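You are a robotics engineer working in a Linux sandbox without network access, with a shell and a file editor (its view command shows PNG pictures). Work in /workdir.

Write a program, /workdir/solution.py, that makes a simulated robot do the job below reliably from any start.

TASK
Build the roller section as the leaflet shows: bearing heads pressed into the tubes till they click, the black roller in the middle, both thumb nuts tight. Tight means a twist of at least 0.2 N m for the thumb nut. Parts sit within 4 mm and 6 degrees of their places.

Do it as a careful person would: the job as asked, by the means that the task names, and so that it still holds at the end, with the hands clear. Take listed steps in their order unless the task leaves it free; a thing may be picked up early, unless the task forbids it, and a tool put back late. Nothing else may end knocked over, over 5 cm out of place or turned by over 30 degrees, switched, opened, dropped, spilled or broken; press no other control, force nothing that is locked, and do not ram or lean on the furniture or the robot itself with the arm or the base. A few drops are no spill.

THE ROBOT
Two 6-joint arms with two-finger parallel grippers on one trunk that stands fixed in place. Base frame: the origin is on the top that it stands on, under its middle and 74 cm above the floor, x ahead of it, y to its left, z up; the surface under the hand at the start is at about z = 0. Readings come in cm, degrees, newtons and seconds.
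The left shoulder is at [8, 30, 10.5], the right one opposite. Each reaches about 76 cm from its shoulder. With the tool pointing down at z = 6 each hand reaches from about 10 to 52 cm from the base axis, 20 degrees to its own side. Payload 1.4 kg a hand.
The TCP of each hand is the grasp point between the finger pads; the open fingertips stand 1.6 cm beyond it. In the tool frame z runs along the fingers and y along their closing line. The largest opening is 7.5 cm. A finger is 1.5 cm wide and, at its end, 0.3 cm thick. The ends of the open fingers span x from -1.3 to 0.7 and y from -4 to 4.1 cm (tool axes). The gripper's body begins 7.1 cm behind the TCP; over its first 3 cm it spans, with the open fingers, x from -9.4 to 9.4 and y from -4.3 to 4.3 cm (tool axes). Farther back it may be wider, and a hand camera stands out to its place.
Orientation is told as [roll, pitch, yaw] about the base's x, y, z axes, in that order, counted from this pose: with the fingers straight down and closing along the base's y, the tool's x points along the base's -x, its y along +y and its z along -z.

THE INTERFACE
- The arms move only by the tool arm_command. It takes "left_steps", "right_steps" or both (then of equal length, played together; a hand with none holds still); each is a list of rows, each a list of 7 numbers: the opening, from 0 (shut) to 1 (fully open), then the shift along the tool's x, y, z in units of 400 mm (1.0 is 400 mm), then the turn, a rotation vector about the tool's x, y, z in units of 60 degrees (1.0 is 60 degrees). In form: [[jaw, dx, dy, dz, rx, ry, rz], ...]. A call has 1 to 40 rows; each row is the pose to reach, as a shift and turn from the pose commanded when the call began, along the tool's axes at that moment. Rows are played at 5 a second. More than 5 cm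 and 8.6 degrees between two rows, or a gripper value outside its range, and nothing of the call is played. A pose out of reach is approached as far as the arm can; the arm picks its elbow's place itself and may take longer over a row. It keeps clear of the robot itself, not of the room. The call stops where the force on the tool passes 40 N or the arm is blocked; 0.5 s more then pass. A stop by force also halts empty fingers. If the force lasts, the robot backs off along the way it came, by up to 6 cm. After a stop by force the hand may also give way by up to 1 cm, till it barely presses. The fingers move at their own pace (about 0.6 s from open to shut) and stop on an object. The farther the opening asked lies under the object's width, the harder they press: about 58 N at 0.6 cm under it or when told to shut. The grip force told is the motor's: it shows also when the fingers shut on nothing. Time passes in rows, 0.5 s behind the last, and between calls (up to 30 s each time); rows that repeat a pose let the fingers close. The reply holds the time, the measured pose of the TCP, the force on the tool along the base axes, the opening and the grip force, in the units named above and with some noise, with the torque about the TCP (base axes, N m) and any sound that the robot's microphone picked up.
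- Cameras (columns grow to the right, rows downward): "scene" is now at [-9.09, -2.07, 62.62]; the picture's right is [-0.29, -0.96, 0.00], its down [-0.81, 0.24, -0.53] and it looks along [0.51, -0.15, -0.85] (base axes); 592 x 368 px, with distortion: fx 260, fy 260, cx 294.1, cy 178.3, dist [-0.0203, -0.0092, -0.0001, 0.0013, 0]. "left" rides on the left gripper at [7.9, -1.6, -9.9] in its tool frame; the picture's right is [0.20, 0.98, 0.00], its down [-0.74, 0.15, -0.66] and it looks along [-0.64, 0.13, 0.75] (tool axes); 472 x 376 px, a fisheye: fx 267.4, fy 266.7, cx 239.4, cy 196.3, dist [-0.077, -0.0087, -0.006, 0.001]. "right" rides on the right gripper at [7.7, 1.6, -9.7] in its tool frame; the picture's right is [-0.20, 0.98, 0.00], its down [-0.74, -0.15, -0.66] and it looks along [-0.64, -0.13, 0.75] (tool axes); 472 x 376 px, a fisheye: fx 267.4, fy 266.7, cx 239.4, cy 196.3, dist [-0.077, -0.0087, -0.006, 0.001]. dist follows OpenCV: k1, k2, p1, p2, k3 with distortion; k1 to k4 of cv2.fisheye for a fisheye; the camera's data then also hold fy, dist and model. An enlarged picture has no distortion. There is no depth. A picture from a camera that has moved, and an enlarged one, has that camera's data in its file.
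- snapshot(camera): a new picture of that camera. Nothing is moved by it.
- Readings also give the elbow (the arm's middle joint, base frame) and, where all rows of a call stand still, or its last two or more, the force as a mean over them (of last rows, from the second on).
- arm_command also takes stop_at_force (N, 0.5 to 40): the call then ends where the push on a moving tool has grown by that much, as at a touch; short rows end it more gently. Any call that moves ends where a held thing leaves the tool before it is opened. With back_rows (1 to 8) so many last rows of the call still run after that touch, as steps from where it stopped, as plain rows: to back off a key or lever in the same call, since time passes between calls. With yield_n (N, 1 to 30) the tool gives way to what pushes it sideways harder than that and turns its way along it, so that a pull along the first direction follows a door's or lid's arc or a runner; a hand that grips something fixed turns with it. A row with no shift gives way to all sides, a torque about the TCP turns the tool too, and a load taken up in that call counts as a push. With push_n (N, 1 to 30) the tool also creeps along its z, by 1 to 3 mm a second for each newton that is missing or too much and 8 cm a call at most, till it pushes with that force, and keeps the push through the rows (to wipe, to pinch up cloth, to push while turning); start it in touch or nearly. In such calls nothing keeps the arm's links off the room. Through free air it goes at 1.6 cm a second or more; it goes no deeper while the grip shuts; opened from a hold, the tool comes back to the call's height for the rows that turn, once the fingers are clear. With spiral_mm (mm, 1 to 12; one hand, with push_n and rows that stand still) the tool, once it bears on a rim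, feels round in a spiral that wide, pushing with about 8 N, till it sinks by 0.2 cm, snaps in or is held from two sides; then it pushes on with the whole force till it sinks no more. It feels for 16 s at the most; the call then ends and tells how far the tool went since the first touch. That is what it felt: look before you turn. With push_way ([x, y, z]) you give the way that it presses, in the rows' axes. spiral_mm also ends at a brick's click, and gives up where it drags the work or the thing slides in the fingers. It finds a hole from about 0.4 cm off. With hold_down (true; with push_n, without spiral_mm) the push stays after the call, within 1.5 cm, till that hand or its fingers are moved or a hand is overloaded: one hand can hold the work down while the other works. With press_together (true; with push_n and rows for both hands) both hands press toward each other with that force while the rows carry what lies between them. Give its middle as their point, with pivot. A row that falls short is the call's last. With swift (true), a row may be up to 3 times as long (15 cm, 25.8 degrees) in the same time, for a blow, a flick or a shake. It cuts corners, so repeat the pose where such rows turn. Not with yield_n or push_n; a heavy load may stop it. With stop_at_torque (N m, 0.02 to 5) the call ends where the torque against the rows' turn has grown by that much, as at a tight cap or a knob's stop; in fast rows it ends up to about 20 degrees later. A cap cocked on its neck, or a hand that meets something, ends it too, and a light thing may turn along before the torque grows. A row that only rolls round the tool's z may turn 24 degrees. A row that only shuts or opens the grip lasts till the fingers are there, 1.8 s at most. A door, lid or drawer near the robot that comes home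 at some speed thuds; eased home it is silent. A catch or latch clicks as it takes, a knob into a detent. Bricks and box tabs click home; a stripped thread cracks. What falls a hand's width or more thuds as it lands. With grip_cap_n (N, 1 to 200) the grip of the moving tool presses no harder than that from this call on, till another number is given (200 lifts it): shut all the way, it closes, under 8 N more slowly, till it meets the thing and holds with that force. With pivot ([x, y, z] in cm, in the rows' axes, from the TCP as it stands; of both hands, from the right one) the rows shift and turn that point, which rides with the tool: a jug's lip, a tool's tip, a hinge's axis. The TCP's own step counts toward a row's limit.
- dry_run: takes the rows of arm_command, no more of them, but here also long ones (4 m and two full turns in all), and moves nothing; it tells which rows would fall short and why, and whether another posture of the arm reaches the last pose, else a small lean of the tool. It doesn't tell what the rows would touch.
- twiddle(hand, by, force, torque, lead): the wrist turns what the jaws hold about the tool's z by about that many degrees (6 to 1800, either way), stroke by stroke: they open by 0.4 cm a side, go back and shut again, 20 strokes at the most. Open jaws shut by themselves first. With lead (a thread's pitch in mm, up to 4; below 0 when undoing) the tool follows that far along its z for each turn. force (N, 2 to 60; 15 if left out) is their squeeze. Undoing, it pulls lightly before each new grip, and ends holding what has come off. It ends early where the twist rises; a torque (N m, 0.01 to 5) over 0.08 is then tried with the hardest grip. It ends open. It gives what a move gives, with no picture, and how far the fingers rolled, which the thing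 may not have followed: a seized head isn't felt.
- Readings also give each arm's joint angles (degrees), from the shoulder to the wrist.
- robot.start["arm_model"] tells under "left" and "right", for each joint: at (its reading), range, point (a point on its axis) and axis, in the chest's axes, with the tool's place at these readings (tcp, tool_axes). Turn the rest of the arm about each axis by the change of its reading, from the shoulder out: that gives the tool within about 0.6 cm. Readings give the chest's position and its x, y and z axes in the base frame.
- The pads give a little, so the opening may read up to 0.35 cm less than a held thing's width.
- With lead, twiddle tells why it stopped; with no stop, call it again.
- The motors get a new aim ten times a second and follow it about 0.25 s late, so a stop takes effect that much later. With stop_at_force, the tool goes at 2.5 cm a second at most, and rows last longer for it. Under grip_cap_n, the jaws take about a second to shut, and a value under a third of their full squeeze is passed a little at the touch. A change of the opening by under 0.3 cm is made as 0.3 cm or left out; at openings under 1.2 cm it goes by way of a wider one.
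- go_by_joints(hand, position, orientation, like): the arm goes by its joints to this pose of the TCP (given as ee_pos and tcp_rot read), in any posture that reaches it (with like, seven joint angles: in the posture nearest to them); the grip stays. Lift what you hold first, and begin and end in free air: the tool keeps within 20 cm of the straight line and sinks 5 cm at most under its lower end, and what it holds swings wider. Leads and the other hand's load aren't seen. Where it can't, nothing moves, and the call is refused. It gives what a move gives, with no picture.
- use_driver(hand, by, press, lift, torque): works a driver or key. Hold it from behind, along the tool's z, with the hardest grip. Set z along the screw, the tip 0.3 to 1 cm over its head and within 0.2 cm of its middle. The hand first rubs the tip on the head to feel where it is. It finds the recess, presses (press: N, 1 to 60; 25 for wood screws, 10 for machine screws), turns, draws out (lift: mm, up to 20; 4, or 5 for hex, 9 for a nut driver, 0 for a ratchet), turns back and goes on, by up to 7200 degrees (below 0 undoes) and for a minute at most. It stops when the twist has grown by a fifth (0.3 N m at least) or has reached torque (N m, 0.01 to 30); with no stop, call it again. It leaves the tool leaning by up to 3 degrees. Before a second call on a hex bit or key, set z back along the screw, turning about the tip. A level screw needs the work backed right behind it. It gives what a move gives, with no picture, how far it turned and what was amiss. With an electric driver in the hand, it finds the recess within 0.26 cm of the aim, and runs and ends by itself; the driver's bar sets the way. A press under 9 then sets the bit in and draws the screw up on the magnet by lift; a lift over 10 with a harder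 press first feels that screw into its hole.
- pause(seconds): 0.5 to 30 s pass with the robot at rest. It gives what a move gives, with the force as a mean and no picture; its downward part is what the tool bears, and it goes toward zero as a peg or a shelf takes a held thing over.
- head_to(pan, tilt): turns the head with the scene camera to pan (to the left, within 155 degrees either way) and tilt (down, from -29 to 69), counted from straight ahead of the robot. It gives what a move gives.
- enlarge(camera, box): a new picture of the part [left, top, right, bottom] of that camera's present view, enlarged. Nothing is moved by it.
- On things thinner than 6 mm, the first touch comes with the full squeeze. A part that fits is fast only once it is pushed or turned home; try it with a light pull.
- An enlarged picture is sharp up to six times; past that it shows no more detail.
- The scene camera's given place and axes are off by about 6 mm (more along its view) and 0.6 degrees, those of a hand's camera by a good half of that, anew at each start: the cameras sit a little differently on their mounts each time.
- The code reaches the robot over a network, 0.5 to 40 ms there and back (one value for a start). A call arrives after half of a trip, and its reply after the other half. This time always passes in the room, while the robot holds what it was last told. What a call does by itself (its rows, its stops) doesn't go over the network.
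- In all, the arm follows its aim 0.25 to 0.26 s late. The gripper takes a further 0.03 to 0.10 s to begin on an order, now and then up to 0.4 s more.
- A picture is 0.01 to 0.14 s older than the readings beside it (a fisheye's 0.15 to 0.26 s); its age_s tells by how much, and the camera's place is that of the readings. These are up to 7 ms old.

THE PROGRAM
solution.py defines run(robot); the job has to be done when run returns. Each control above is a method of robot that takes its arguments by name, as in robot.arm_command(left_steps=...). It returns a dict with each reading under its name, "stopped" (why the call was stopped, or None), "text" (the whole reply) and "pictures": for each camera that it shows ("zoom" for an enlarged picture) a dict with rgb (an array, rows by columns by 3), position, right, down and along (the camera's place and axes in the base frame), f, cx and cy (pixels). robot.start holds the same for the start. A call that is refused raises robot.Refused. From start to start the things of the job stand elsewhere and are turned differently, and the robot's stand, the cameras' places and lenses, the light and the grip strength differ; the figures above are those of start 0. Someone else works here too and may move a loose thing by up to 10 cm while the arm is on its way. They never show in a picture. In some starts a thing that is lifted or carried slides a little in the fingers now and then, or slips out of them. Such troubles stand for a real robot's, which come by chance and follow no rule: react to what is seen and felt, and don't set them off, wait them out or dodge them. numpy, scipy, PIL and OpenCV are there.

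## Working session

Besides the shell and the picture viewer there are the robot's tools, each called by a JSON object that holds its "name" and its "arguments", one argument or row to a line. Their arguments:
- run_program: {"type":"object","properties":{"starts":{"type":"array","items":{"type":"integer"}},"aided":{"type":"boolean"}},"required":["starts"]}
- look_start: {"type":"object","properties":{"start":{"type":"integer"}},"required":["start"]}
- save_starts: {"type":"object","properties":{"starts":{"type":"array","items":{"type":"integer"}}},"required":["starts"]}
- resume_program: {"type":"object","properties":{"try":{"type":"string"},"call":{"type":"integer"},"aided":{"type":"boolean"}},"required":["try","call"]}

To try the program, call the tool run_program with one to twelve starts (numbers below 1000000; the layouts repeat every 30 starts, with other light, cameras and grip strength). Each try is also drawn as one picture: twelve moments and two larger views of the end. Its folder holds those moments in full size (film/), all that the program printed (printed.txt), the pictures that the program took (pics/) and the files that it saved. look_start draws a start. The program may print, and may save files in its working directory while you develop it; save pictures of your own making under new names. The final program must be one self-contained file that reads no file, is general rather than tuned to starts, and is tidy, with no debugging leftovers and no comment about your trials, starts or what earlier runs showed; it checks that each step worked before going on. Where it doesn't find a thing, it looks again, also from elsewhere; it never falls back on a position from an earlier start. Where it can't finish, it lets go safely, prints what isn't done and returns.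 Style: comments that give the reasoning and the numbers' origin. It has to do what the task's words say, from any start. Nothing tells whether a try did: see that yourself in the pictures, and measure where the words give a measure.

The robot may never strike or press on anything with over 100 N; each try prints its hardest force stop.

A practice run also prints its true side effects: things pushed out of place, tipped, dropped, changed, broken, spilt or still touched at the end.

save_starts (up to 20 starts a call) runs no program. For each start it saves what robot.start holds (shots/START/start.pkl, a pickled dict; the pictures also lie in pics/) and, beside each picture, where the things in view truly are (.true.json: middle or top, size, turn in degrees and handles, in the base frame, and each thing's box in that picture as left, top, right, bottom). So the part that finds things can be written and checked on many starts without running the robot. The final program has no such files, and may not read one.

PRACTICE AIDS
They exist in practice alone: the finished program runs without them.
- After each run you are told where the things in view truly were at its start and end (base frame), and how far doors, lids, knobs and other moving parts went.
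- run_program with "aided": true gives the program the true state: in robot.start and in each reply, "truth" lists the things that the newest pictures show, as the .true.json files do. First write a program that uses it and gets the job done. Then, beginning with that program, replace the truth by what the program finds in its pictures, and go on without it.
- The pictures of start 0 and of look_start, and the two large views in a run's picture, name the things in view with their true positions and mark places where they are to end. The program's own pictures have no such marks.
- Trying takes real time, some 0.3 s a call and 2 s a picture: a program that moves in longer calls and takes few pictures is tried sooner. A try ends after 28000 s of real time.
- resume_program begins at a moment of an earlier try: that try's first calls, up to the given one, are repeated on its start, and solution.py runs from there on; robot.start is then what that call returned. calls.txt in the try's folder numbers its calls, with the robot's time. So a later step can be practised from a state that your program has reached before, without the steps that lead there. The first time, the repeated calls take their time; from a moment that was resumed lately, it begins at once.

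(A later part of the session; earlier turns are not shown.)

{"name": "run_program", "arguments": {
  "starts": [20,21,22,23,24,25,26,27,28,29]
}}

```text
start 20: the program ran to its end; ended at 2162 s after 1275 calls; force stops 0; side effects: none; picture: runs/037_start20/film.png
truly, at the start (base frame, cm): roller frame middle [39.1, 3.7, 4.4], turned -86.0 degrees; steel roller tube middle [45.8, 24.0, 3.7], turned 0.0 degrees; rubber roller tube middle [29.8, 24.0, 3.7], turned 0.0 degrees; steel roller tube middle [37.8, 24.0, 3.7], turned 0.0 degrees; side guide middle [38.0, -30.7, 2.4], turned -90.0 degrees; side guide middle [38.0, -36.2, 2.4], turned -90.0 degrees; bearing head middle [46.0, -15.7, 3.1], turned 90.0 degrees; bearing head middle [45.6, -22.3, 3.1], turned 178.0 degrees; bearing head middle [38.0, -12.7, 3.1], turned -63.0 degrees; bearing head middle [38.0, -23.5, 3.1], turned 90.0 degrees; bearing head middle [29.7, -12.5, 3.1], turned -148.0 degrees; bearing head middle [24.7, -24.1, 3.1], turned 95.0 degrees; thumb nut middle [22.9, 38.5, 1.1], turned -161.0 degrees; thumb nut middle [36.8, 36.1, 2.1], turned 51.0 degrees; tube board middle [37.5, 29.5, 1.8], turned -90.0 degrees; bearing board middle [37.5, -25.5, 0.6], turned -90.0 degrees
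truly, at the end (base frame, cm): roller frame middle [39.1, 3.7, 4.4], turned -86.0 degrees; steel roller tube middle [31.6, 3.1, 4.1], turned 4.0 degrees; rubber roller tube middle [39.1, 3.6, 4.1], turned -176.0 degrees; steel roller tube middle [46.5, 4.1, 4.1], turned 4.0 degrees; side guide middle [39.7, -4.6, 6.2], turned -86.0 degrees; side guide middle [38.5, 11.9, 6.2], turned -86.0 degrees; bearing head middle [47.0, -2.9, 4.1], turned -176.0 degrees; bearing head middle [31.2, 10.1, 4.1], turned 4.0 degrees; bearing head middle [46.1, 11.1, 4.1], turned 4.0 degrees; bearing head middle [39.6, -3.4, 4.1], turned -177.0 degrees; bearing head middle [38.7, 10.6, 4.1], turned -176.0 degrees; bearing head middle [32.1, -3.9, 4.1], turned -176.0 degrees; thumb nut middle [34.8, 11.6, 8.3], turned 143.0 degrees; thumb nut middle [43.4, -4.3, 8.3], turned -47.0 degrees; orange wiper middle [35.2, 55.7, 1.9], its own corners [[25.3, 53.6, 2.6], [26.5, 61.3, 0.1], [45.1, 65.6, 0.1], [32.3, 51.2, 1.0]], 28% lying open
the first steel roller: the left arm stopped: stopped in row 5 (left hand): the held thing left the tool; the commanded pose is now the measured one
the second guide: the right arm stopped: stopped in row 6 (right hand): the held thing left the tool; the commanded pose is now the measured one
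The roller section is built.

start 21: the program ran to its end; ended at 620 s after 408 calls; force stops 0; side effects: none; picture: runs/037_start21/film.png
truly, at the start (base frame, cm): roller frame middle [39.5, -7.0, 4.4], turned -96.0 degrees; steel roller tube middle [46.6, 13.1, 3.7], turned -3.0 degrees; rubber roller tube middle [30.7, 13.8, 3.7], turned -3.0 degrees; steel roller tube middle [38.7, 13.4, 3.7], turned -3.0 degrees; side guide middle [37.7, -40.5, 2.4], turned -91.0 degrees; side guide middle [37.6, -46.0, 2.4], turned -91.0 degrees; bearing head middle [46.4, -23.9, 3.1], turned -174.0 degrees; bearing head middle [45.8, -33.4, 3.1], turned 89.0 degrees; bearing head middle [39.0, -22.7, 3.1], turned 34.0 degrees; bearing head middle [37.8, -33.3, 3.1], turned 89.0 degrees; bearing head middle [26.5, -26.4, 3.1], turned -172.0 degrees; bearing head middle [27.1, -35.5, 3.1], turned -88.0 degrees; thumb nut middle [36.1, 32.5, 2.1], turned 145.0 degrees; thumb nut middle [37.5, 25.9, 2.1], turned -87.0 degrees; bearing board middle [37.2, -35.3, 0.6], turned -91.0 degrees; tube board middle [38.6, 19.0, 1.8], turned -93.0 degrees
truly, at the end (base frame, cm): roller frame middle [39.5, -7.0, 4.4], turned -96.0 degrees; steel roller tube middle [46.6, 13.1, 3.7], turned -3.0 degrees; rubber roller tube middle [31.0, 13.9, 3.7], turned 177.0 degrees; steel roller tube middle [38.6, 13.5, 3.7], turned -3.0 degrees; side guide middle [37.7, -40.5, 2.4], turned -91.0 degrees; side guide middle [37.6, -46.0, 2.4], turned -91.0 degrees; bearing head middle [46.4, -23.9, 3.1], turned -174.0 degrees; bearing head middle [31.4, 20.9, 3.7], turned -3.0 degrees; bearing head middle [30.7, 6.9, 3.7], turned -3.0 degrees; bearing head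 middle [37.8, -33.3, 3.1], turned 89.0 degrees; bearing head middle [26.5, -26.4, 3.1], turned -172.0 degrees; bearing head middle [27.1, -35.5, 3.1], turned -88.0 degrees; thumb nut middle [36.1, 32.5, 2.1], turned 145.0 degrees; thumb nut middle [37.5, 25.9, 2.1], turned -87.0 degrees; orange wiper middle [35.2, 45.7, 1.9], its own corners [[25.3, 43.6, 2.6], [26.5, 51.3, 0.1], [45.1, 55.6, 0.1], [32.3, 41.2, 1.0]], 28% lying open
the first steel roller: the steel tube is not where it was seen
the first steel roller: the steel tube is not where it was seen
the first steel roller: the steel tube is not where it was seen
the first steel roller: no hand can bring the steel tube to its place
the first steel roller: no hand can bring the steel tube to its place
the first steel roller: no hand can bring the steel tube to its place
the first steel roller: no hand can bring the steel tube to its place
the first steel roller: no hand can bring the steel tube to its place
the first steel roller: no hand can bring the steel tube to its place
the first steel roller: no hand can bring the steel tube to its place
Not done: the first steel roller, the black roller, the second steel roller, the first guide, the second guide, the first thumb nut, the second thumb nut

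start 22: the program ran to its end; ended at 1896 s after 1110 calls; force stops 0; side effects: none; picture: runs/037_start22/film.png
truly, at the start (base frame, cm): roller frame middle [32.2, -11.9, 4.4], turned -88.0 degrees; steel roller tube middle [41.5, 9.2, 3.7], turned 2.0 degrees; rubber roller tube middle [25.5, 8.5, 3.7], turned 2.0 degrees; steel roller tube middle [33.5, 8.8, 3.7], turned 2.0 degrees; side guide middle [21.3, -46.0, 2.4], turned -93.0 degrees; side guide middle [35.4, -55.3, 2.1], turned 110.0 degrees; bearing head middle [41.9, -27.4, 3.1], turned -23.0 degrees; bearing head middle [43.5, -39.3, 3.1], turned 112.0 degrees; bearing head middle [32.5, -30.3, 3.1], turned 91.0 degrees; bearing head middle [31.6, -37.7, 3.1], turned -75.0 degrees; bearing head middle [24.5, -30.5, 3.1], turned 91.0 degrees; bearing head middle [24.7, -38.3, 3.1], turned 91.0 degrees; thumb nut middle [33.8, 24.3, 2.1], turned 69.0 degrees; thumb nut middle [28.8, 21.0, 2.1], turned -51.0 degrees; bearing board middle [32.2, -40.1, 0.6], turned -89.0 degrees; orange wiper middle [30.2, 40.7, 1.9], its own corners [[20.3, 38.6, 2.6], [21.5, 46.3, 0.1], [40.1, 50.6, 0.1], [27.3, 36.2, 1.0]], 28% lying open
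truly, at the end (base frame, cm): roller frame middle [32.1, -11.9, 4.4], turned -88.0 degrees; steel roller tube middle [24.7, -12.2, 4.1], turned 2.0 degrees; rubber roller tube middle [32.2, -12.0, 4.1], turned -178.0 degrees; steel roller tube middle [39.6, -11.7, 4.1], turned -178.0 degrees; side guide middle [32.4, -20.2, 6.2], turned -88.0 degrees; side guide middle [31.9, -3.7, 6.2], turned 93.0 degrees; bearing head middle [31.9, -5.0, 4.1], turned -178.0 degrees; bearing head middle [32.4, -19.0, 4.1], turned -178.0 degrees; bearing head middle [39.3, -4.7, 4.1], turned 2.0 degrees; bearing head middle [39.9, -18.8, 4.1], turned 2.0 degrees; bearing head middle [24.9, -19.3, 4.1], turned -178.0 degrees; bearing head middle [24.4, -5.2, 4.1], turned 2.0 degrees; thumb nut middle [28.1, -3.9, 8.3], turned -33.0 degrees; thumb nut middle [36.2, -20.0, 8.3], turned -133.0 degrees; orange wiper middle [30.2, 40.7, 1.9], its own corners [[20.3, 38.6, 2.6], [21.5, 46.3, 0.1], [40.1, 50.6, 0.1], [27.3, 36.2, 1.0]], 28% lying open
The roller section is built.

start 23: the program ran to its end; ended at 242 s after 134 calls; force stops 0; side effects: bed head01 is still touched; bed tube2 is still touched; picture: runs/037_start23/film.png
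truly, at the start (base frame, cm): roller frame middle [27.2, -6.4, 4.4], turned -98.0 degrees; steel roller tube middle [35.8, 14.0, 3.7], turned 0.0 degrees; rubber roller tube middle [19.8, 14.0, 3.7], turned 0.0 degrees; steel roller tube middle [27.8, 14.0, 3.7], turned 0.0 degrees; side guide middle [28.0, -40.7, 2.4], turned -90.0 degrees; side guide middle [23.6, -48.1, 2.4], turned -70.0 degrees; bearing head middle [36.0, -25.7, 3.1], turned 90.0 degrees; bearing head middle [36.0, -33.5, 3.1], turned 90.0 degrees; bearing head middle [22.5, -24.0, 3.1], turned -78.0 degrees; bearing head middle [28.0, -33.5, 3.1], turned 90.0 degrees; bearing head middle [13.3, -23.0, 2.7], turned 67.0 degrees; thumb nut middle [27.3, 27.3, 2.1], turned -178.0 degrees; thumb nut middle [36.0, 23.6, 2.1], turned -57.0 degrees; bearing board middle [27.5, -35.5, 0.6], turned -90.0 degrees; tube board middle [27.5, 19.5, 1.8], turned -90.0 degrees; blue t-shirt middle [47.2, 47.6, 4.6], its own corners (two of the hem, then the upper outer ends) [[37.3, 51.9, 0.2], [40.5, 50.0, 0.1], [37.5, 43.6, 3.1], [37.5, 45.1, 0.4]], the middle of its top edge [53.0, 45.4, 7.9], 13% lying open
truly, at the end (base frame, cm): roller frame middle [27.2, -6.4, 4.4], turned -98.0 degrees; steel roller tube middle [35.8, 14.0, 3.7], turned 0.0 degrees; rubber roller tube middle [19.8, 14.0, 3.7], turned 0.0 degrees; steel roller tube middle [45.2, 22.0, 13.1], turned -93.0 degrees; side guide middle [28.0, -40.7, 2.4], turned -90.0 degrees; side guide middle [23.6, -48.1, 2.4], turned -70.0 degrees; bearing head middle [36.0, -25.7, 3.1], turned 90.0 degrees; bearing head middle [46.0, 21.1, 20.1], turned 156.0 degrees; bearing head middle [22.5, -24.0, 3.1], turned -78.0 degrees; bearing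 head middle [28.0, -33.5, 3.1], turned 90.0 degrees; bearing head middle [13.3, -23.0, 2.7], turned 67.0 degrees; bearing head middle [15.7, -34.5, 3.1], turned 179.0 degrees; thumb nut middle [27.3, 27.3, 2.1], turned -178.0 degrees; thumb nut middle [36.0, 23.6, 2.1], turned -57.0 degrees; tube board middle [27.5, 19.5, 1.8], turned -90.0 degrees; blue t-shirt middle [47.2, 47.6, 4.6], its own corners (two of the hem, then the upper outer ends) [[37.3, 51.9, 0.2], [40.5, 50.0, 0.1], [37.5, 43.6, 3.1], [37.5, 45.1, 0.4]], the middle of its top edge [53.0, 45.4, 7.9], 13% lying open
  r = _umath_linalg.det(a, signature=signature)
the first steel roller: SVD did not converge
the first steel roller: cannot convert float NaN to integer
the first steel roller: cannot convert float NaN to integer
the first steel roller: SVD did not converge
the first steel roller: cannot convert float NaN to integer
the first steel roller: cannot convert float NaN to integer
the first steel roller: cannot convert float NaN to integer
the first steel roller: cannot convert float NaN to integer
the first steel roller: cannot convert float NaN to integer
the first steel roller: cannot convert float NaN to integer
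clearing up: cannot convert float NaN to integer
clearing up: cannot convert float NaN to integer
clearing up: cannot convert float NaN to integer
clearing up: cannot convert float NaN to integer
Not done: the first steel roller, the black roller, the second steel roller, the first guide, the second guide, the first thumb nut, the second thumb nut

start 24: the program ran to its end; ended at 2024 s after 1173 calls; force stops 0; side effects: none; picture: runs/037_start24/film.png
truly, at the start (base frame, cm): roller frame middle [28.6, -2.7, 4.4], turned 84.0 degrees; steel roller tube middle [40.8, 19.0, 3.7], turned 0.0 degrees; rubber roller tube middle [24.8, 19.0, 3.7], turned 0.0 degrees; steel roller tube middle [32.8, 19.0, 3.7], turned 0.0 degrees; side guide middle [33.0, -36.4, 2.4], turned -87.0 degrees; side guide middle [32.4, -42.6, 2.4], turned -84.0 degrees; bearing head middle [40.3, -21.0, 3.1], turned 93.0 degrees; bearing head middle [42.5, -28.0, 3.1], turned -96.0 degrees; bearing head middle [32.3, -21.4, 3.1], turned 93.0 degrees; bearing head middle [32.7, -29.2, 3.1], turned 93.0 degrees; bearing head middle [20.3, -22.0, 3.1], turned -124.0 degrees; bearing head middle [24.7, -29.6, 3.1], turned 93.0 degrees; thumb nut middle [33.6, 31.3, 2.1], turned 62.0 degrees; tube board middle [32.5, 24.5, 1.8], turned -90.0 degrees; bearing board middle [32.2, -31.2, 0.6], turned -87.0 degrees; orange wiper middle [30.2, 50.7, 1.9], its own corners [[20.3, 48.6, 2.6], [21.5, 56.3, 0.1], [40.1, 60.6, 0.1], [27.3, 46.2, 1.0]], 28% lying open
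truly, at the end (base frame, cm): roller frame middle [28.6, -2.7, 4.4], turned 84.0 degrees; steel roller tube middle [21.1, -1.9, 4.1], turned -6.0 degrees; rubber roller tube middle [28.6, -2.7, 4.1], turned 174.0 degrees; steel roller tube middle [36.1, -3.5, 4.1], turned 174.0 degrees; side guide middle [27.7, -10.9, 6.2], turned -96.0 degrees; side guide middle [29.5, 5.5, 6.2], turned -96.0 degrees; bearing head middle [36.8, 3.5, 4.1], turned -6.0 degrees; bearing head middle [35.4, -10.5, 4.1], turned 174.0 degrees; bearing head middle [27.9, -9.7, 4.1], turned 174.0 degrees; bearing head middle [29.3, 4.3, 4.1], turned -6.0 degrees; bearing head middle [21.9, 5.1, 4.1], turned 174.0 degrees; bearing head middle [20.4, -8.9, 4.1], turned 174.0 degrees; thumb nut middle [25.8, 5.9, 8.3], turned -27.0 degrees; thumb nut middle [31.5, -11.2, 8.3], turned -30.0 degrees; orange wiper middle [30.2, 50.7, 1.9], its own corners [[20.3, 48.6, 2.6], [21.5, 56.3, 0.1], [40.1, 60.6, 0.1], [27.3, 46.2, 1.0]], 28% lying open
the second guide: the right arm stopped: stopped in row 9 (right hand): the held thing left the tool; the commanded pose is now the measured one
The roller section is built.

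start 25: the program ran to its end; ended at 1874 s after 1085 calls; force stops 0; side effects: none; picture: runs/037_start25/film.png
truly, at the start (base frame, cm): roller frame middle [31.2, -3.1, 4.4], turned -87.0 degrees; steel roller tube middle [41.0, 18.3, 3.7], turned 1.0 degrees; rubber roller tube middle [25.0, 18.1, 3.7], turned 1.0 degrees; steel roller tube middle [33.0, 18.2, 3.7], turned 1.0 degrees; side guide middle [31.7, -36.5, 2.4], turned -97.0 degrees; side guide middle [32.0, -44.3, 2.4], turned 99.0 degrees; bearing head middle [42.9, -20.7, 3.1], turned 106.0 degrees; bearing head middle [40.5, -30.4, 3.1], turned 83.0 degrees; bearing head middle [34.5, -22.8, 3.1], turned -11.0 degrees; bearing head middle [32.6, -29.4, 3.1], turned 83.0 degrees; bearing head middle [25.6, -20.6, 3.1], turned 83.0 degrees; bearing head middle [24.2, -29.6, 3.1], turned -34.0 degrees; thumb nut middle [24.8, 38.6, 1.1], turned 0.0 degrees; thumb nut middle [33.3, 29.6, 2.1], turned -127.0 degrees; tube board middle [32.6, 23.7, 1.8], turned -89.0 degrees; bearing board middle [31.8, -31.3, 0.6], turned -97.0 degrees
truly, at the end (base frame, cm): roller frame middle [31.2, -3.1, 4.4], turned -87.0 degrees; steel roller tube middle [23.8, -3.5, 4.1], turned -177.0 degrees; rubber roller tube middle [31.2, -3.2, 4.1], turned 3.0 degrees; steel roller tube middle [38.7, -2.9, 4.1], turned 2.0 degrees; side guide middle [31.5, -11.4, 6.2], turned -88.0 degrees; side guide middle [30.9, 5.1, 6.2], turned 92.0 degrees; bearing head middle [39.1, -9.9, 4.1], turned -178.0 degrees; bearing head middle [30.9, 3.8, 4.1], turned 3.0 degrees; bearing head middle [38.4, 4.2, 4.1], turned -177.0 degrees; bearing head middle [31.5, -10.2, 4.1], turned -177.0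 degrees; bearing head middle [23.5, 3.5, 4.1], turned 3.0 degrees; bearing head middle [24.1, -10.5, 4.1], turned -178.0 degrees; thumb nut middle [35.3, -11.1, 8.3], turned 168.0 degrees; thumb nut middle [27.1, 4.9, 8.3], turned 135.0 degrees; orange wiper middle [30.2, 50.7, 1.9], its own corners [[20.3, 48.6, 2.3], [21.5, 56.3, 0.1], [40.1, 60.6, 0.1], [27.4, 46.2, 1.0]], 28% lying open
The roller section is built.

start 26: the program ran to its end; ended at 2051 s after 1177 calls; force stops 0; side effects: none; picture: runs/037_start26/film.png
truly, at the start (base frame, cm): roller frame middle [36.0, -5.7, 4.4], turned -90.0 degrees; steel roller tube middle [45.8, 14.0, 3.7], turned 0.0 degrees; rubber roller tube middle [29.8, 14.0, 3.7], turned 0.0 degrees; steel roller tube middle [37.8, 14.0, 3.7], turned 0.0 degrees; side guide middle [38.9, -40.3, 2.4], turned -88.0 degrees; side guide middle [33.8, -49.9, 2.2], turned 110.0 degrees; bearing head middle [44.4, -23.2, 3.1], turned -165.0 degrees; bearing head middle [46.7, -32.8, 3.1], turned 92.0 degrees; bearing head middle [35.9, -24.5, 3.1], turned -39.0 degrees; bearing head middle [38.7, -33.1, 3.1], turned 92.0 degrees; bearing head middle [25.2, -24.2, 3.1], turned -119.0 degrees; bearing head middle [30.7, -33.4, 3.1], turned 92.0 degrees; thumb nut middle [34.8, 27.3, 2.1], turned -75.0 degrees; thumb nut middle [30.5, 24.5, 2.1], turned 90.0 degrees; bearing board middle [38.2, -35.1, 0.6], turned -88.0 degrees; tube board middle [37.5, 19.5, 1.8], turned -90.0 degrees
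truly, at the end (base frame, cm): roller frame middle [36.0, -5.7, 4.4], turned -90.0 degrees; steel roller tube middle [28.5, -5.8, 4.1], turned 0.0 degrees; rubber roller tube middle [36.0, -5.8, 4.1], turned -180.0 degrees; steel roller tube middle [43.5, -5.8, 4.1], turned 0.0 degrees; side guide middle [36.0, 2.5, 6.2], turned -90.0 degrees; side guide middle [36.0, -14.0, 6.2], turned 90.0 degrees; bearing head middle [36.0, -12.8, 4.1], turned -180.0 degrees; bearing head middle [43.5, 1.3, 4.1], turned 0.0 degrees; bearing head middle [43.5, -12.8, 4.1], turned 0.0 degrees; bearing head middle [36.0, 1.3, 4.1], turned 0.0 degrees; bearing head middle [28.5, -12.8, 4.1], turned 0.0 degrees; bearing head middle [28.5, 1.2, 4.1], turned 0.0 degrees; thumb nut middle [39.8, -13.9, 8.3], turned 109.0 degrees; thumb nut middle [32.2, 2.5, 8.3], turned -8.0 degrees; orange wiper middle [35.2, 45.7, 1.9], its own corners [[25.3, 43.6, 2.6], [26.5, 51.3, 0.1], [45.1, 55.6, 0.1], [32.3, 41.2, 1.0]], 28% lying open
the first steel roller: the right arm stopped: stopped in row 11 (right hand): the held thing left the tool; the commanded pose is now the measured one
the first steel roller: the left arm stopped: stopped in row 29 (left hand): the held thing left the tool; the commanded pose is now the measured one
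the black roller: the left arm stopped: stopped in row 12 (left hand): the held thing left the tool; the commanded pose is now the measured one
the black roller: the left arm stopped: stopped in row 39 (left hand): the held thing left the tool; the commanded pose is now the measured one
The roller section is built.

start 27: the program ran to its end; ended at 1958 s after 1128 calls; force stops 0; side effects: none; picture: runs/037_start27/film.png
truly, at the start (base frame, cm): roller frame middle [34.3, -4.7, 4.4], turned 90.0 degrees; steel roller tube middle [47.2, 15.1, 3.7], turned 2.0 degrees; rubber roller tube middle [31.2, 14.6, 3.7], turned 2.0 degrees; steel roller tube middle [39.2, 14.8, 3.7], turned 2.0 degrees; side guide middle [38.0, -40.7, 2.4], turned -90.0 degrees; side guide middle [46.2, -52.7, 0.9], turned -8.0 degrees; bearing head middle [46.0, -25.7, 3.1], turned 90.0 degrees; bearing head middle [46.0, -33.5, 3.1], turned 90.0 degrees; bearing head middle [38.0, -25.7, 3.1], turned 90.0 degrees; bearing head middle [38.0, -33.5, 3.1], turned 90.0 degrees; bearing head middle [30.0, -25.7, 3.1], turned 90.0 degrees; bearing head middle [25.1, -33.6, 3.1], turned 20.0 degrees; thumb nut middle [26.5, 32.2, 2.1], turned -54.0 degrees; thumb nut middle [31.5, 25.1, 2.1], turned 92.0 degrees; bearing board middle [37.5, -35.5, 0.6], turned -90.0 degrees; tube board middle [38.7, 20.3, 1.8], turned -88.0 degrees
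truly, at the end (base frame, cm): roller frame middle [34.3, -4.7, 4.4], turned 90.0 degrees; steel roller tube middle [26.8, -4.8, 4.1], turned -180.0 degrees; rubber roller tube middle [34.2, -4.8, 4.1], turned 0.0 degrees; steel roller tube middle [41.7, -4.8, 4.1], turned 0.0 degrees; side guide middle [34.2, -13.0, 6.2], turned -90.0 degrees; side guide middle [34.2, 3.6, 6.2], turned -90.0 degrees; bearing head middle [34.2, 2.3, 4.1], turned 0.0 degrees; bearing head middle [41.7, -11.8, 4.1], turned -180.0 degrees; bearing head middle [26.8, -11.8, 4.1], turned -180.0 degrees; bearing head middle [41.7, 2.3, 4.1], turned 0.0 degrees; bearing head middle [34.2, -11.8, 4.1], turned -180.0 degrees; bearing head middle [26.7, 2.3, 4.1], turned 0.0 degrees; thumb nut middle [30.5, 3.5, 8.3], turned -127.0 degrees; thumb nut middle [38.0, -12.9, 8.3], turned -9.0 degrees; orange wiper middle [35.2, 45.7, 1.9], its own corners [[25.3, 43.6, 2.6], [26.5, 51.3, 0.1], [45.1, 55.6, 0.1], [32.3, 41.2, 1.0]], 28% lying open
The roller section is built.

start 28: the program ran to its end; ended at 1917 s after 1135 calls; force stops 0; side effects: none; picture: runs/037_start28/film.png
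truly, at the start (base frame, cm): roller frame middle [35.2, -3.2, 4.4], turned -89.0 degrees; steel roller tube middle [42.5, 19.4, 3.7], turned 0.0 degrees; rubber roller tube middle [26.5, 19.4, 3.7], turned 0.0 degrees; steel roller tube middle [34.5, 19.4, 3.7], turned 0.0 degrees; side guide middle [30.2, -35.6, 2.4], turned -95.0 degrees; side guide middle [29.7, -41.1, 2.4], turned -95.0 degrees; bearing head middle [42.5, -22.3, 3.1], turned -22.0 degrees; bearing head middle [38.8, -29.1, 3.1], turned 85.0 degrees; bearing head middle [31.5, -20.7, 3.1], turned 85.0 degrees; bearing head middle [31.4, -29.4, 3.1], turned 41.0 degrees; bearing head middle [23.6, -20.0, 3.1], turned 85.0 degrees; bearing head middle [20.8, -28.4, 3.1], turned -77.0 degrees; thumb nut middle [34.8, 35.2, 2.1], turned -43.0 degrees; thumb nut middle [27.2, 29.9, 2.1], turned 90.0 degrees; tube board middle [34.2, 24.9, 1.8], turned -90.0 degrees; bearing board middle [30.2, -30.4, 0.6], turned -95.0 degrees
truly, at the end (base frame, cm): roller frame middle [35.1, -3.2, 4.4], turned -89.0 degrees; steel roller tube middle [27.6, -3.4, 4.1], turned 1.0 degrees; rubber roller tube middle [35.1, -3.3, 4.1], turned 1.0 degrees; steel roller tube middle [42.6, -3.1, 4.1], turned 1.0 degrees; side guide middle [35.2, -11.5, 6.2], turned -89.0 degrees; side guide middle [34.9, 5.1, 6.2], turned -89.0 degrees; bearing head middle [35.0, 3.8, 4.1], turned -179.0 degrees; bearing head middle [42.8, -10.2, 4.1], turned -179.0 degrees; bearing head middle [35.3, -10.3, 4.1], turned -179.0 degrees; bearing head middle [42.5, 3.9, 4.1], turned -179.0 degrees; bearing head middle [27.5, 3.7, 4.1], turned 1.0 degrees; bearing head middle [27.7, -10.4, 4.1], turned 1.0 degrees; thumb nut middle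 [39.0, -11.3, 8.3], turned -124.0 degrees; thumb nut middle [31.3, 4.9, 8.3], turned -6.0 degrees; orange wiper middle [30.2, 50.7, 1.9], its own corners [[20.3, 48.6, 2.6], [21.5, 56.3, 0.1], [40.1, 60.6, 0.1], [27.3, 46.2, 1.0]], 28% lying open
The roller section is built.

start 29: the program ran to its end; ended at 650 s after 366 calls; force stops 0; side effects: bed head00 is still touched; bed tube2 is still touched; picture: runs/037_start29/film.png
truly, at the start (base frame, cm): roller frame middle [27.6, -6.7, 4.4], turned -89.0 degrees; steel roller tube middle [36.3, 13.7, 3.7], turned -3.0 degrees; rubber roller tube middle [20.4, 14.5, 3.7], turned -3.0 degrees; steel roller tube middle [28.3, 14.1, 3.7], turned -3.0 degrees; side guide middle [26.5, -40.0, 2.4], turned -93.0 degrees; side guide middle [36.0, -46.0, 2.4], turned -91.0 degrees; bearing head middle [36.7, -24.7, 3.1], turned -98.0 degrees; bearing head middle [38.4, -33.1, 3.1], turned -79.0 degrees; bearing head middle [27.3, -25.0, 3.1], turned 87.0 degrees; bearing head middle [26.9, -32.8, 3.1], turned 87.0 degrees; bearing head middle [15.9, -23.3, 3.1], turned -33.0 degrees; bearing head middle [18.9, -32.4, 3.1], turned 87.0 degrees; thumb nut middle [24.8, 34.8, 0.9], turned -168.0 degrees; thumb nut middle [21.6, 25.0, 2.1], turned 87.0 degrees; tube board middle [28.3, 19.6, 1.8], turned -93.0 degrees; bearing board middle [26.3, -34.7, 0.6], turned -93.0 degrees
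truly, at the end (base frame, cm): roller frame middle [27.6, -6.7, 4.4], turned -89.0 degrees; steel roller tube middle [36.3, 13.7, 3.7], turned -3.0 degrees; rubber roller tube middle [20.4, 14.5, 3.7], turned -3.0 degrees; steel roller tube middle [45.6, 27.9, 12.6], turned -97.0 degrees; side guide middle [26.5, -40.0, 2.4], turned -93.0 degrees; side guide middle [36.0, -46.0, 2.4], turned -91.0 degrees; bearing head middle [47.9, 21.2, 18.4], turned -148.0 degrees; bearing head middle [38.4, -33.1, 3.1], turned -79.0 degrees; bearing head middle [27.3, -25.0, 3.1], turned 87.0 degrees; bearing head middle [26.9, -32.8, 3.1], turned 87.0 degrees; bearing head middle [15.9, -23.3, 3.1], turned -33.0 degrees; bearing head middle [18.9, -32.4, 3.1], turned 87.0 degrees; thumb nut middle [24.8, 34.8, 0.9], turned -168.0 degrees; thumb nut middle [21.6, 24.9, 2.1], turned 87.0 degrees; tube board middle [28.3, 19.6, 1.8], turned -93.0 degrees; blue t-shirt middle [47.3, 47.6, 4.5], its own corners (two of the hem, then the upper outer ends) [[37.3, 51.9, 0.2], [40.5, 50.0, 0.1], [37.4, 44.0, 2.6], [37.4, 45.1, 0.4]], the middle of its top edge [53.7, 45.3, 7.3], 13% lying open
the first steel roller: the bearing head could not be fetched
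the first steel roller: the right arm does not reach
the first steel roller: the right arm does not reach
  r = _umath_linalg.det(a, signature=signature)
the first steel roller: SVD did not converge
the first steel roller: cannot convert float NaN to integer
the first steel roller: cannot convert float NaN to integer
the first steel roller: cannot convert float NaN to integer
the first steel roller: cannot convert float NaN to integer
the first steel roller: cannot convert float NaN to integer
the first steel roller: cannot convert float NaN to integer
clearing up: cannot convert float NaN to integer
clearing up: cannot convert float NaN to integer
clearing up: cannot convert float NaN to integer
clearing up: cannot convert float NaN to integer
Not done: the first steel roller, the black roller, the second steel roller, the first guide, the second guide, the first thumb nut, the second thumb nut
```

View /workdir/runs/037_start21/film.png

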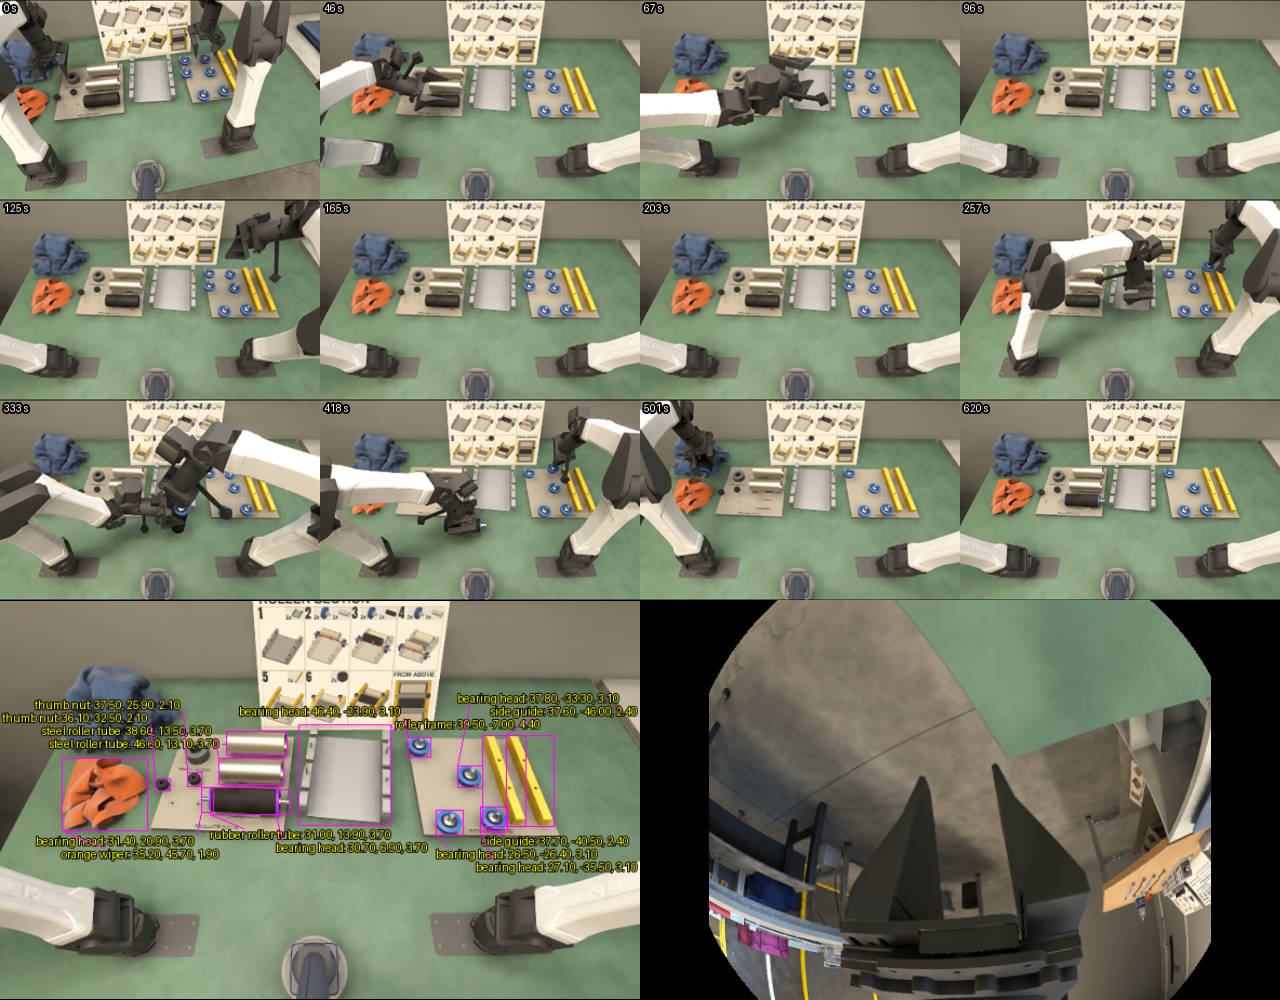

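View /workdir/runs/037_start23/film.png

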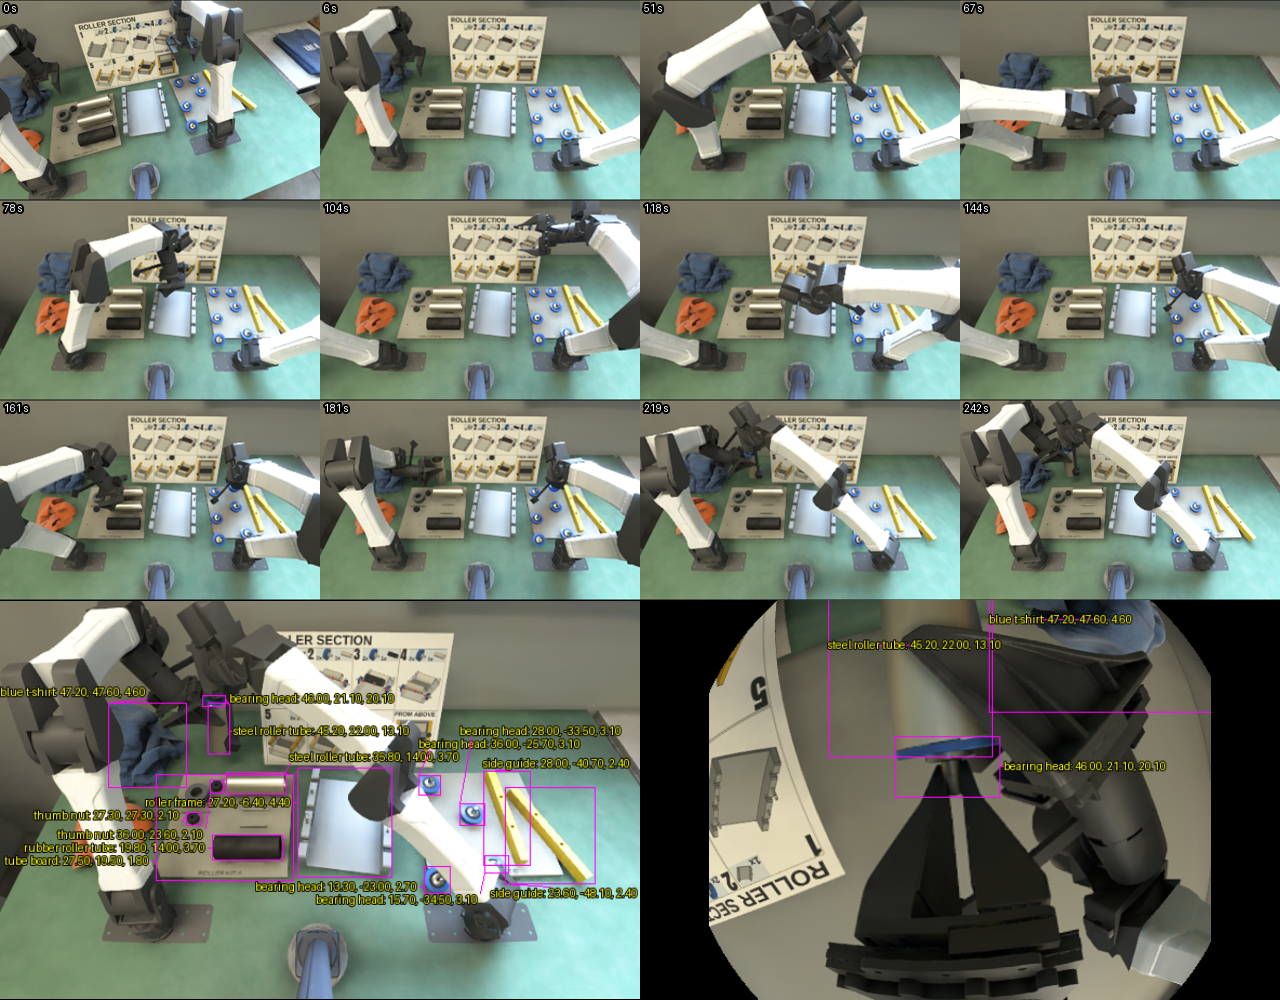

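View /workdir/runs/037_start29/film.png

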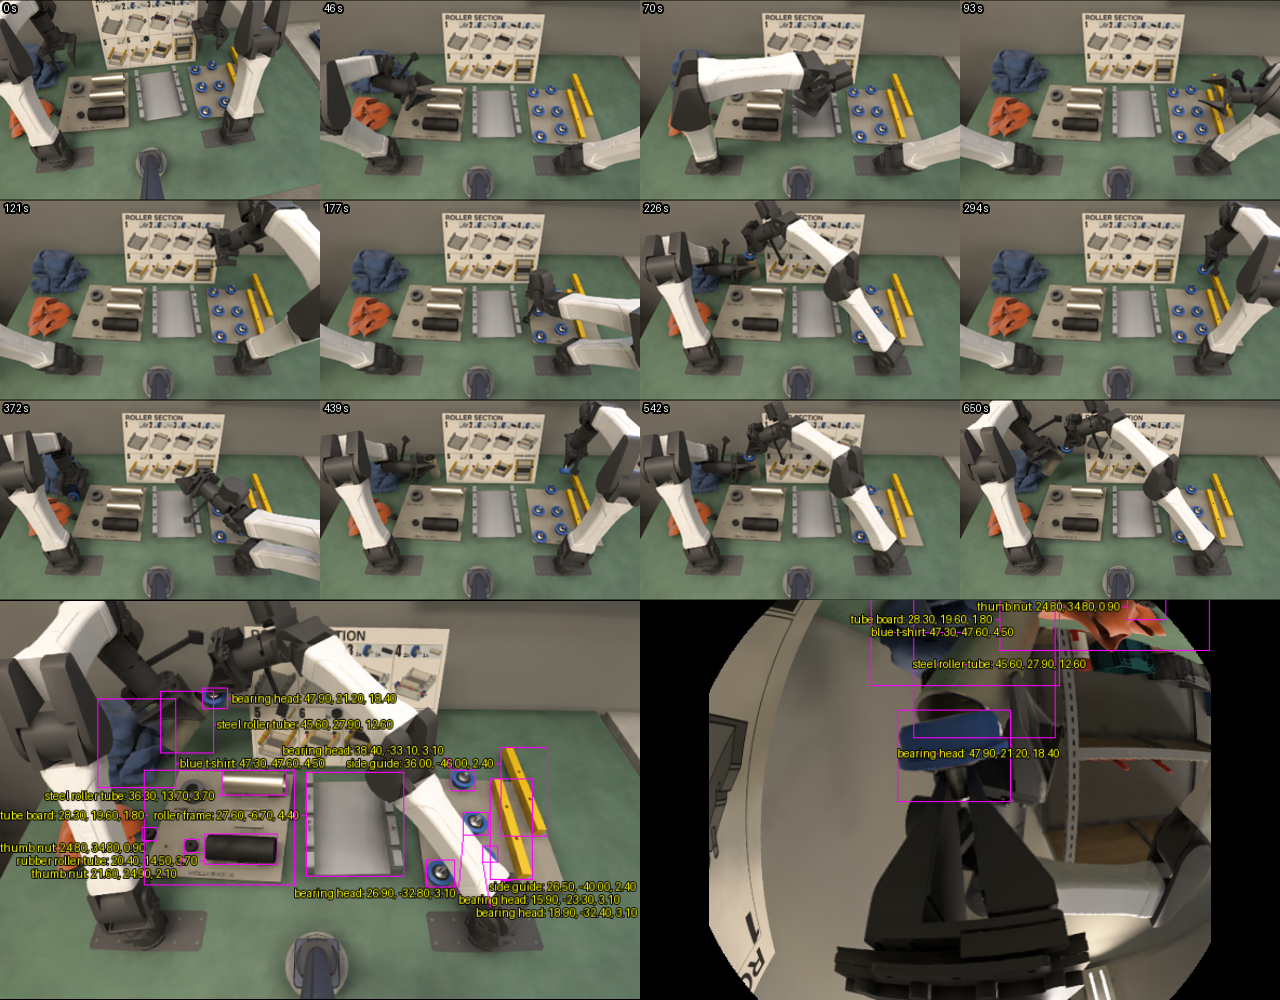

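```bash
cd /workdir; cat tmp/w.py; cat tmp/p1.py; cat tmp/p2.py; sed -n 80,120p tmp/fake.py
```

```text
import sys,pickle,json,time,glob
for f in sorted(glob.glob('/workdir/src/p[0-9]*.py')): exec(compile(open(f).read(),f,'exec'))
src=open('/workdir/tmp/v.py').read(); exec(src[src.index('np.set_print'):])
def note(*a): print(*[f'{x:.2f}' if isinstance(x,(float,np.floating)) else x for x in a])
class Run:
    def __init__(s,name):
        s.dir=glob.glob(f'/workdir/runs/{name}*')[0] if not glob.glob(f'/workdir/runs/{name}') else f'/workdir/runs/{name}'; d=pickle.load(open(s.dir+'/dbg.pkl','rb')); s.__dict__.update(d); s.start=int(s.dir.split('start')[1].split('_')[0])
    def picture(s,i):
        p=dict(s.views[i][0]); n=p['rgb']
        f=s.dir+'/'+n if isinstance(n,str) else sorted((f for f in glob.glob(f'{s.dir}/pics/*.png') if '/000_' not in f),key=lambda f:int(f.split('/')[-1].split('_')[0]))[n-1]
        p['rgb']=cv2.imread(f)[...,::-1].copy(); return p
    def view(s,i): return View(s.picture(i),*s.views[i][1:])
    def start_reply(s):
        r=dict(s.log[0][2]); r['pictures']={c:dict(p,rgb=np.zeros(p['rgb'],np.uint8)) for c,p in r['pictures'].items()}; return r
    def cell(s):
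        class R: start=s.start_reply(); Refused=KeyError
        return Cell(R)
    def shape(s,n): return eval(n)
    def show(s,f,size=450,**k):
        v=s.view(f['view']); return overlay(v,[(s.shape(f['shape']),f['T'])],others=[O(s.shape(n),T) for n,T in f['others'] if n],size=size,label=f"{f['n']} {f['shape']} {f['edges']:.2f} {f['colour']:.2f} {f['count']}",**k)
def tiles_of(d,first=0,n=8):
    fs=sorted(glob.glob(d+'/pics/*_zoom.png'),key=lambda f:int(f.split('/')[-1].split('_')[0]))[first:first+n]
    return [dict(json.load(open(f[:-3]+'json')),rgb=cv2.imread(f)[...,::-1].copy()) for f in fs]
def surveys(names):
    for name in names:
        d=f'/workdir/runs/{name}'; t=tiles_of(d); R=Run(name); yield R.start,View(stitched(t),camera_pose(t[0]),R.views[0][2])
SURVEYS=['013_start0','013_start2','013_start8','013_start14','013_start17','013_start18','012_start13']

def ASM(n): return Assembly([(FRAME,pose())]+[st[1:] for st in STEPS[:n]])
import re
def run_surveys(R):
    """(view index, last call before, steps done, frame pose)"""
    txt=open(R.dir+'/out.txt').read(); done=[(int(a),int(b)) for a,b in re.findall(r"\[(\d+)\|\d+\] CHECKPOINT done (\d)",txt)]
    fr=re.findall(r"\[(\d+)\|\d+\] frame [\d.]+ \[(.*?)\] \[(.*?)\]",txt); calls=[]; k=0
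    for i,(n,a,r) in enumerate(R.log):
        if n=='enlarge' and a['camera']=='scene':
            k+=1
            if k%8==0: calls.append(i)
    idx=[i for i,v in enumerate(R.views) if isinstance(v[0]['rgb'],str)]; out=[]
    for i,n in zip(idx,calls):
        f=[f for f in fr if int(f[0])<=n]; p,x=(np.array(a.split(),float) for a in f[-1][1:])
        out.append((i,n,max([0]+[b for a,b in done if a<n]),pose(p*(1,1,0),np.arctan2(x[1],x[0])*Z)))
    return out
exec(open('/workdir/tmp/w.py').read())
import io
def load(path):
    class U(pickle.Unpickler):
        def persistent_load(s,k): return None if k=='robot' else eval(k)
        def find_class(s,m,n): return globals()[n] if isinstance(globals().get(n),type) and not m.startswith(('numpy','scipy')) else super().find_class(m,n)
    return U(open(path,'rb')).load()
for _k,_l in (('STEEL',STEEL),('BLACK',BLACK)):
    for _i,_s in enumerate(_l): _s.key=f'{_k}[{_i}]'
def true_error(*a): return ''
exec(open('/workdir/tmp/p1.py').read())
for name in sys.argv[1:]:
    R=Run(name); cks=sorted(glob.glob(R.dir+'/ck*.pkl'),key=lambda f:int(f.split('ck')[-1][:-4])); c=load(cks[1]); c.reply=dict(c.reply)
    i=[i for i,v in enumerate(R.views) if isinstance(v[0]['rgb'],str)][0]; v=R.view(i); v.T=c.scene; c.map_top(v)
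    tube=min(c.all_of(STEEL[0]),key=lambda t:t.T[0,3]); print(name,c.frame.T[:2,3])
    for sh in STEEL[:2]:
        tube.shape=sh; t=time.time(); stand,press=c.plan_press(tube)
        k,T=c.rate(c.left,tube,stand); b=k.argmin(); tl=T[b]@tube.kind.grasps.poses[b]
        k2,T2=c.rate(c.right,tube,press,KINDS[HEAD].grasps); b2=k2.argmin(); tr=T2[b2]@KINDS[HEAD].grasps.poses[b2]
        print('    ',press.poses[0][:3,3],'L %.1f'%k[b],tl[:3,2],tl[2,3].round(1),'R %.1f'%k2[b2],tr[:3,2],'cpu %.0f'%(time.time()-t))
for s in map(int,sys.argv[1:]):
    c=build(s); t=time.time()
    try:
        while c.done<7:
            c.next_step(); LOG.append(('plans',))
            for a in c.arms: a.park()
        e='ok'
    except Setback as x: e='SETBACK '+str(x)
    except Exception: e=traceback.format_exc()[-900:]
    print(s,e,f'sim {F.t:.0f} cpu {time.time()-t:.0f} mem {__import__("resource").getrusage(0).ru_maxrss>>10}',brief(),flush=True)
```

{"name": "save_starts", "arguments": {
  "starts": [20,21,22,23,24,25,26,27,28,29]
}}

```text
shots/20: start.pkl, pics/000_scene.true.json, pics/000_right.true.json, pics/000_left.true.json
shots/21: start.pkl, pics/000_scene.true.json, pics/000_right.true.json, pics/000_left.true.json
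shots/22: start.pkl, pics/000_scene.true.json, pics/000_right.true.json, pics/000_left.true.json
shots/23: start.pkl, pics/000_scene.true.json, pics/000_right.true.json, pics/000_left.true.json
shots/24: start.pkl, pics/000_scene.true.json, pics/000_right.true.json, pics/000_left.true.json
shots/25: start.pkl, pics/000_scene.true.json, pics/000_right.true.json, pics/000_left.true.json
shots/26: start.pkl, pics/000_scene.true.json, pics/000_right.true.json, pics/000_left.true.json
shots/27: start.pkl, pics/000_scene.true.json, pics/000_right.true.json, pics/000_left.true.json
shots/28: start.pkl, pics/000_scene.true.json, pics/000_right.true.json, pics/000_left.true.json
shots/29: start.pkl, pics/000_scene.true.json, pics/000_right.true.json, pics/000_left.true.json
```

```bash
cd /workdir; cat tmp/v.py | head -70; ls runs/037_start21/pics | sed -n 1,60p | grep png | tr '\n' ' '; head -30 runs/037_start21/calls.txt
```

```text
import sys,pickle,json,time,glob
for f in ('p0_head','p1_geo','p2_shapes','p3_vision','p4_kin','p5_find'): exec(open(f'/workdir/src/{f}.py').read())
np.set_printoptions(precision=2,suppress=True,linewidth=200)
def overlay(view,items,crop=True,k=None,others=(),size=470,label=''):
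    im=view.rgb[...,::-1].copy()
    pts=[]
    for shape,T in items:
        p,n=view.edges(shape,T,[o for o in others if o.T is not T])
        if len(p)==0: continue
        uv=view.project(T,p); noise=np.hypot(.4,.015*view.scale(T)); m=view.offsets(uv,n,4*noise); pts.append((uv,n,abs(m)<2*noise))
    lo=np.zeros(2,int); hi=view.lens.size
    if crop and pts:
        a=np.vstack([p[0] for p in pts]); c=(a.min(0)+a.max(0))/2; h=(a.max(0)-a.min(0)).max()*.56+4
        lo=np.maximum(c-h,0).astype(int); hi=np.minimum(c+h,hi).astype(int)
    im=im[lo[1]:hi[1],lo[0]:hi[0]]
    k=k or size/max(im.shape[:2])
    im=cv2.resize(im,None,fx=k,fy=k,interpolation=cv2.INTER_CUBIC)
    for uv,n,ok in pts:
        for p,o in zip(uv,ok):
            q=((p-lo+.5)*k-.5)*16
            cv2.circle(im,(int(q[0]),int(q[1])),12,(0,255,0) if o else (0,0,255),-1,cv2.LINE_AA,4)
    cv2.putText(im,label,(3,12),0,.42,(255,0,255),1)
    return im
def sheet(ims,out='/workdir/tmp/m.png',cols=4):
    h=max(i.shape[0] for i in ims); w=max(i.shape[1] for i in ims); cols=min(cols,len(ims))
    M=np.zeros(((len(ims)+cols-1)//cols*h,cols*w,3),np.uint8)
    for k,i in enumerate(ims): M[k//cols*h:k//cols*h+i.shape[0],k%cols*w:k%cols*w+i.shape[1]]=i
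    cv2.imwrite(out,M)
def log(run): return pickle.load(open(glob.glob(f'/workdir/runs/{run}*/log.pkl')[0],'rb'))
def pics(run,cam=None): return [(k,list(r['pictures'].values())[0],r) for n,k,r in log(run) if n in('snapshot','enlarge') and cam in (None,k['camera'])]
def qread(ch,r,h): return ch.backward(ch.tool_reading(r,h))
def drawballs(v,B,im=None):
    im=v.rgb[...,::-1].copy() if im is None else im
    for b in B:
        X_=carry(inverse(v.T),b[None,:3])[0]
        if X_[2]<b[3]+.3: continue
        u=v.lens.pixels(X_); r=b[3]/norm(X_)*v.lens.focal[0]
        cv2.circle(im,(int(u[0]),int(u[1])),int(r+.5),(0,255,255),1)
    return im
def handview(ch,p,r,h):
    r=r['_read']; T=camera_pose(p); q=qread(ch,r,h); B=ch.balls(q,r[h+'_grip_width'])
    return View(p,T,B)
def refine(build,par,free,obs,iters=4,cov=spread(.3,.6)):
    """obs: list of [view,T]; build(par)->Shape"""
    for it in range(iters):
        sh=build(par); H=np.eye(len(free))/.3**2; g=np.zeros(len(free)); sc=[]
        shs=[build(dict(par,**{k:par[k]+1e-4})) for k in free]
        for o in obs:
            v=o[0]; s=fit(v,sh,o[1],cov,search=it==0); o[1]=T=s.T; sc.append(s.edges)
            eye=(inverse(T)@v.T)[:3,3]
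            def raw(s_):
                hid=s_.hides; s_.hides=lambda e,p,**k:np.zeros(len(p),bool); P=s_.outline(eye)[0]; del s_.hides; return P
            P0=raw(sh); P,n=v.edges(sh,T)
            if len(P)<8: continue
            idx=np.argmin(((P[:,None]-P0[None])**2).sum(-1),1)
            u=v.project(T,P); noise=np.hypot(.4,.015*v.scale(T)); w_=noise*(3.5 if it<iters/2 else 2); m=v.offsets(u,n,2*w_)
            w=np.maximum(1-(m/(2*w_))**2,0)**2*min(1,30/len(P))/noise**2
            D=[]
            for s_ in shs:
                Q=raw(s_); D.append(((v.project(T,Q[idx])-u)*n).sum(1)/1e-4 if len(Q)==len(P0) else np.zeros(len(P)))
            D=np.array(D).T; J=sensitivity(v,T,P,n)
            A=np.linalg.inv(J.T@(w[:,None]*J)+np.linalg.inv(cov)*.1); Bm=J.T@(w[:,None]*D)
            H+=D.T@(w[:,None]*D)-Bm.T@A@Bm; g+=D.T@(w*m)-Bm.T@A@(J.T@(w*m))
        d=np.linalg.solve(H,g)
        for k,x in zip(free,d): par[k]+=1.3*x
        print(it,round(np.mean(sc),3),{k:round(float(par[k]),3) for k in free})
    print('sd',np.sqrt(np.diag(np.linalg.inv(H))).round(3).tolist())
    return par
def truth(s):
    th={}
000_left.png 000_right.png 000_scene.png 002_scene.png 008_zoom.png 009_zoom.png 010_zoom.png 011_zoom.png 013_zoom.png 014_zoom.png 015_zoom.png 016_zoom.png 020_left.png 024_left.png 028_left.png 031_left.png 035_left.png 039_left.png 043_left.png 047_left.png 050_zoom.png 051_zoom.png 052_zoom.png 053_zoom.png 054_zoom.png 055_zoom.png 056_zoom.png 057_zoom.png 058_zoom.png 059_zoom.png 1 1.1 s head_to
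2 1.2 s snapshot
3 1.9 s go_by_joints
4 6.3 s arm_command
5 7.0 s go_by_joints
6 11.2 s arm_command
7 11.2 s enlarge
8 11.2 s enlarge
9 11.3 s enlarge
10 11.3 s enlarge
11 11.3 s enlarge
12 11.4 s enlarge
13 11.4 s enlarge
14 11.5 s enlarge
15 46.4 s arm_command
16 47.4 s pause
17 47.5 s snapshot
18 51.0 s arm_command
19 52.0 s pause
20 52.1 s snapshot
21 56.1 s arm_command
22 57.2 s pause
23 57.2 s snapshot
24 60.5 s arm_command
25 61.5 s pause
26 61.5 s snapshot
27 67.0 s arm_command
28 68.0 s pause
29 68.1 s snapshot
30 76.8 s arm_command
```

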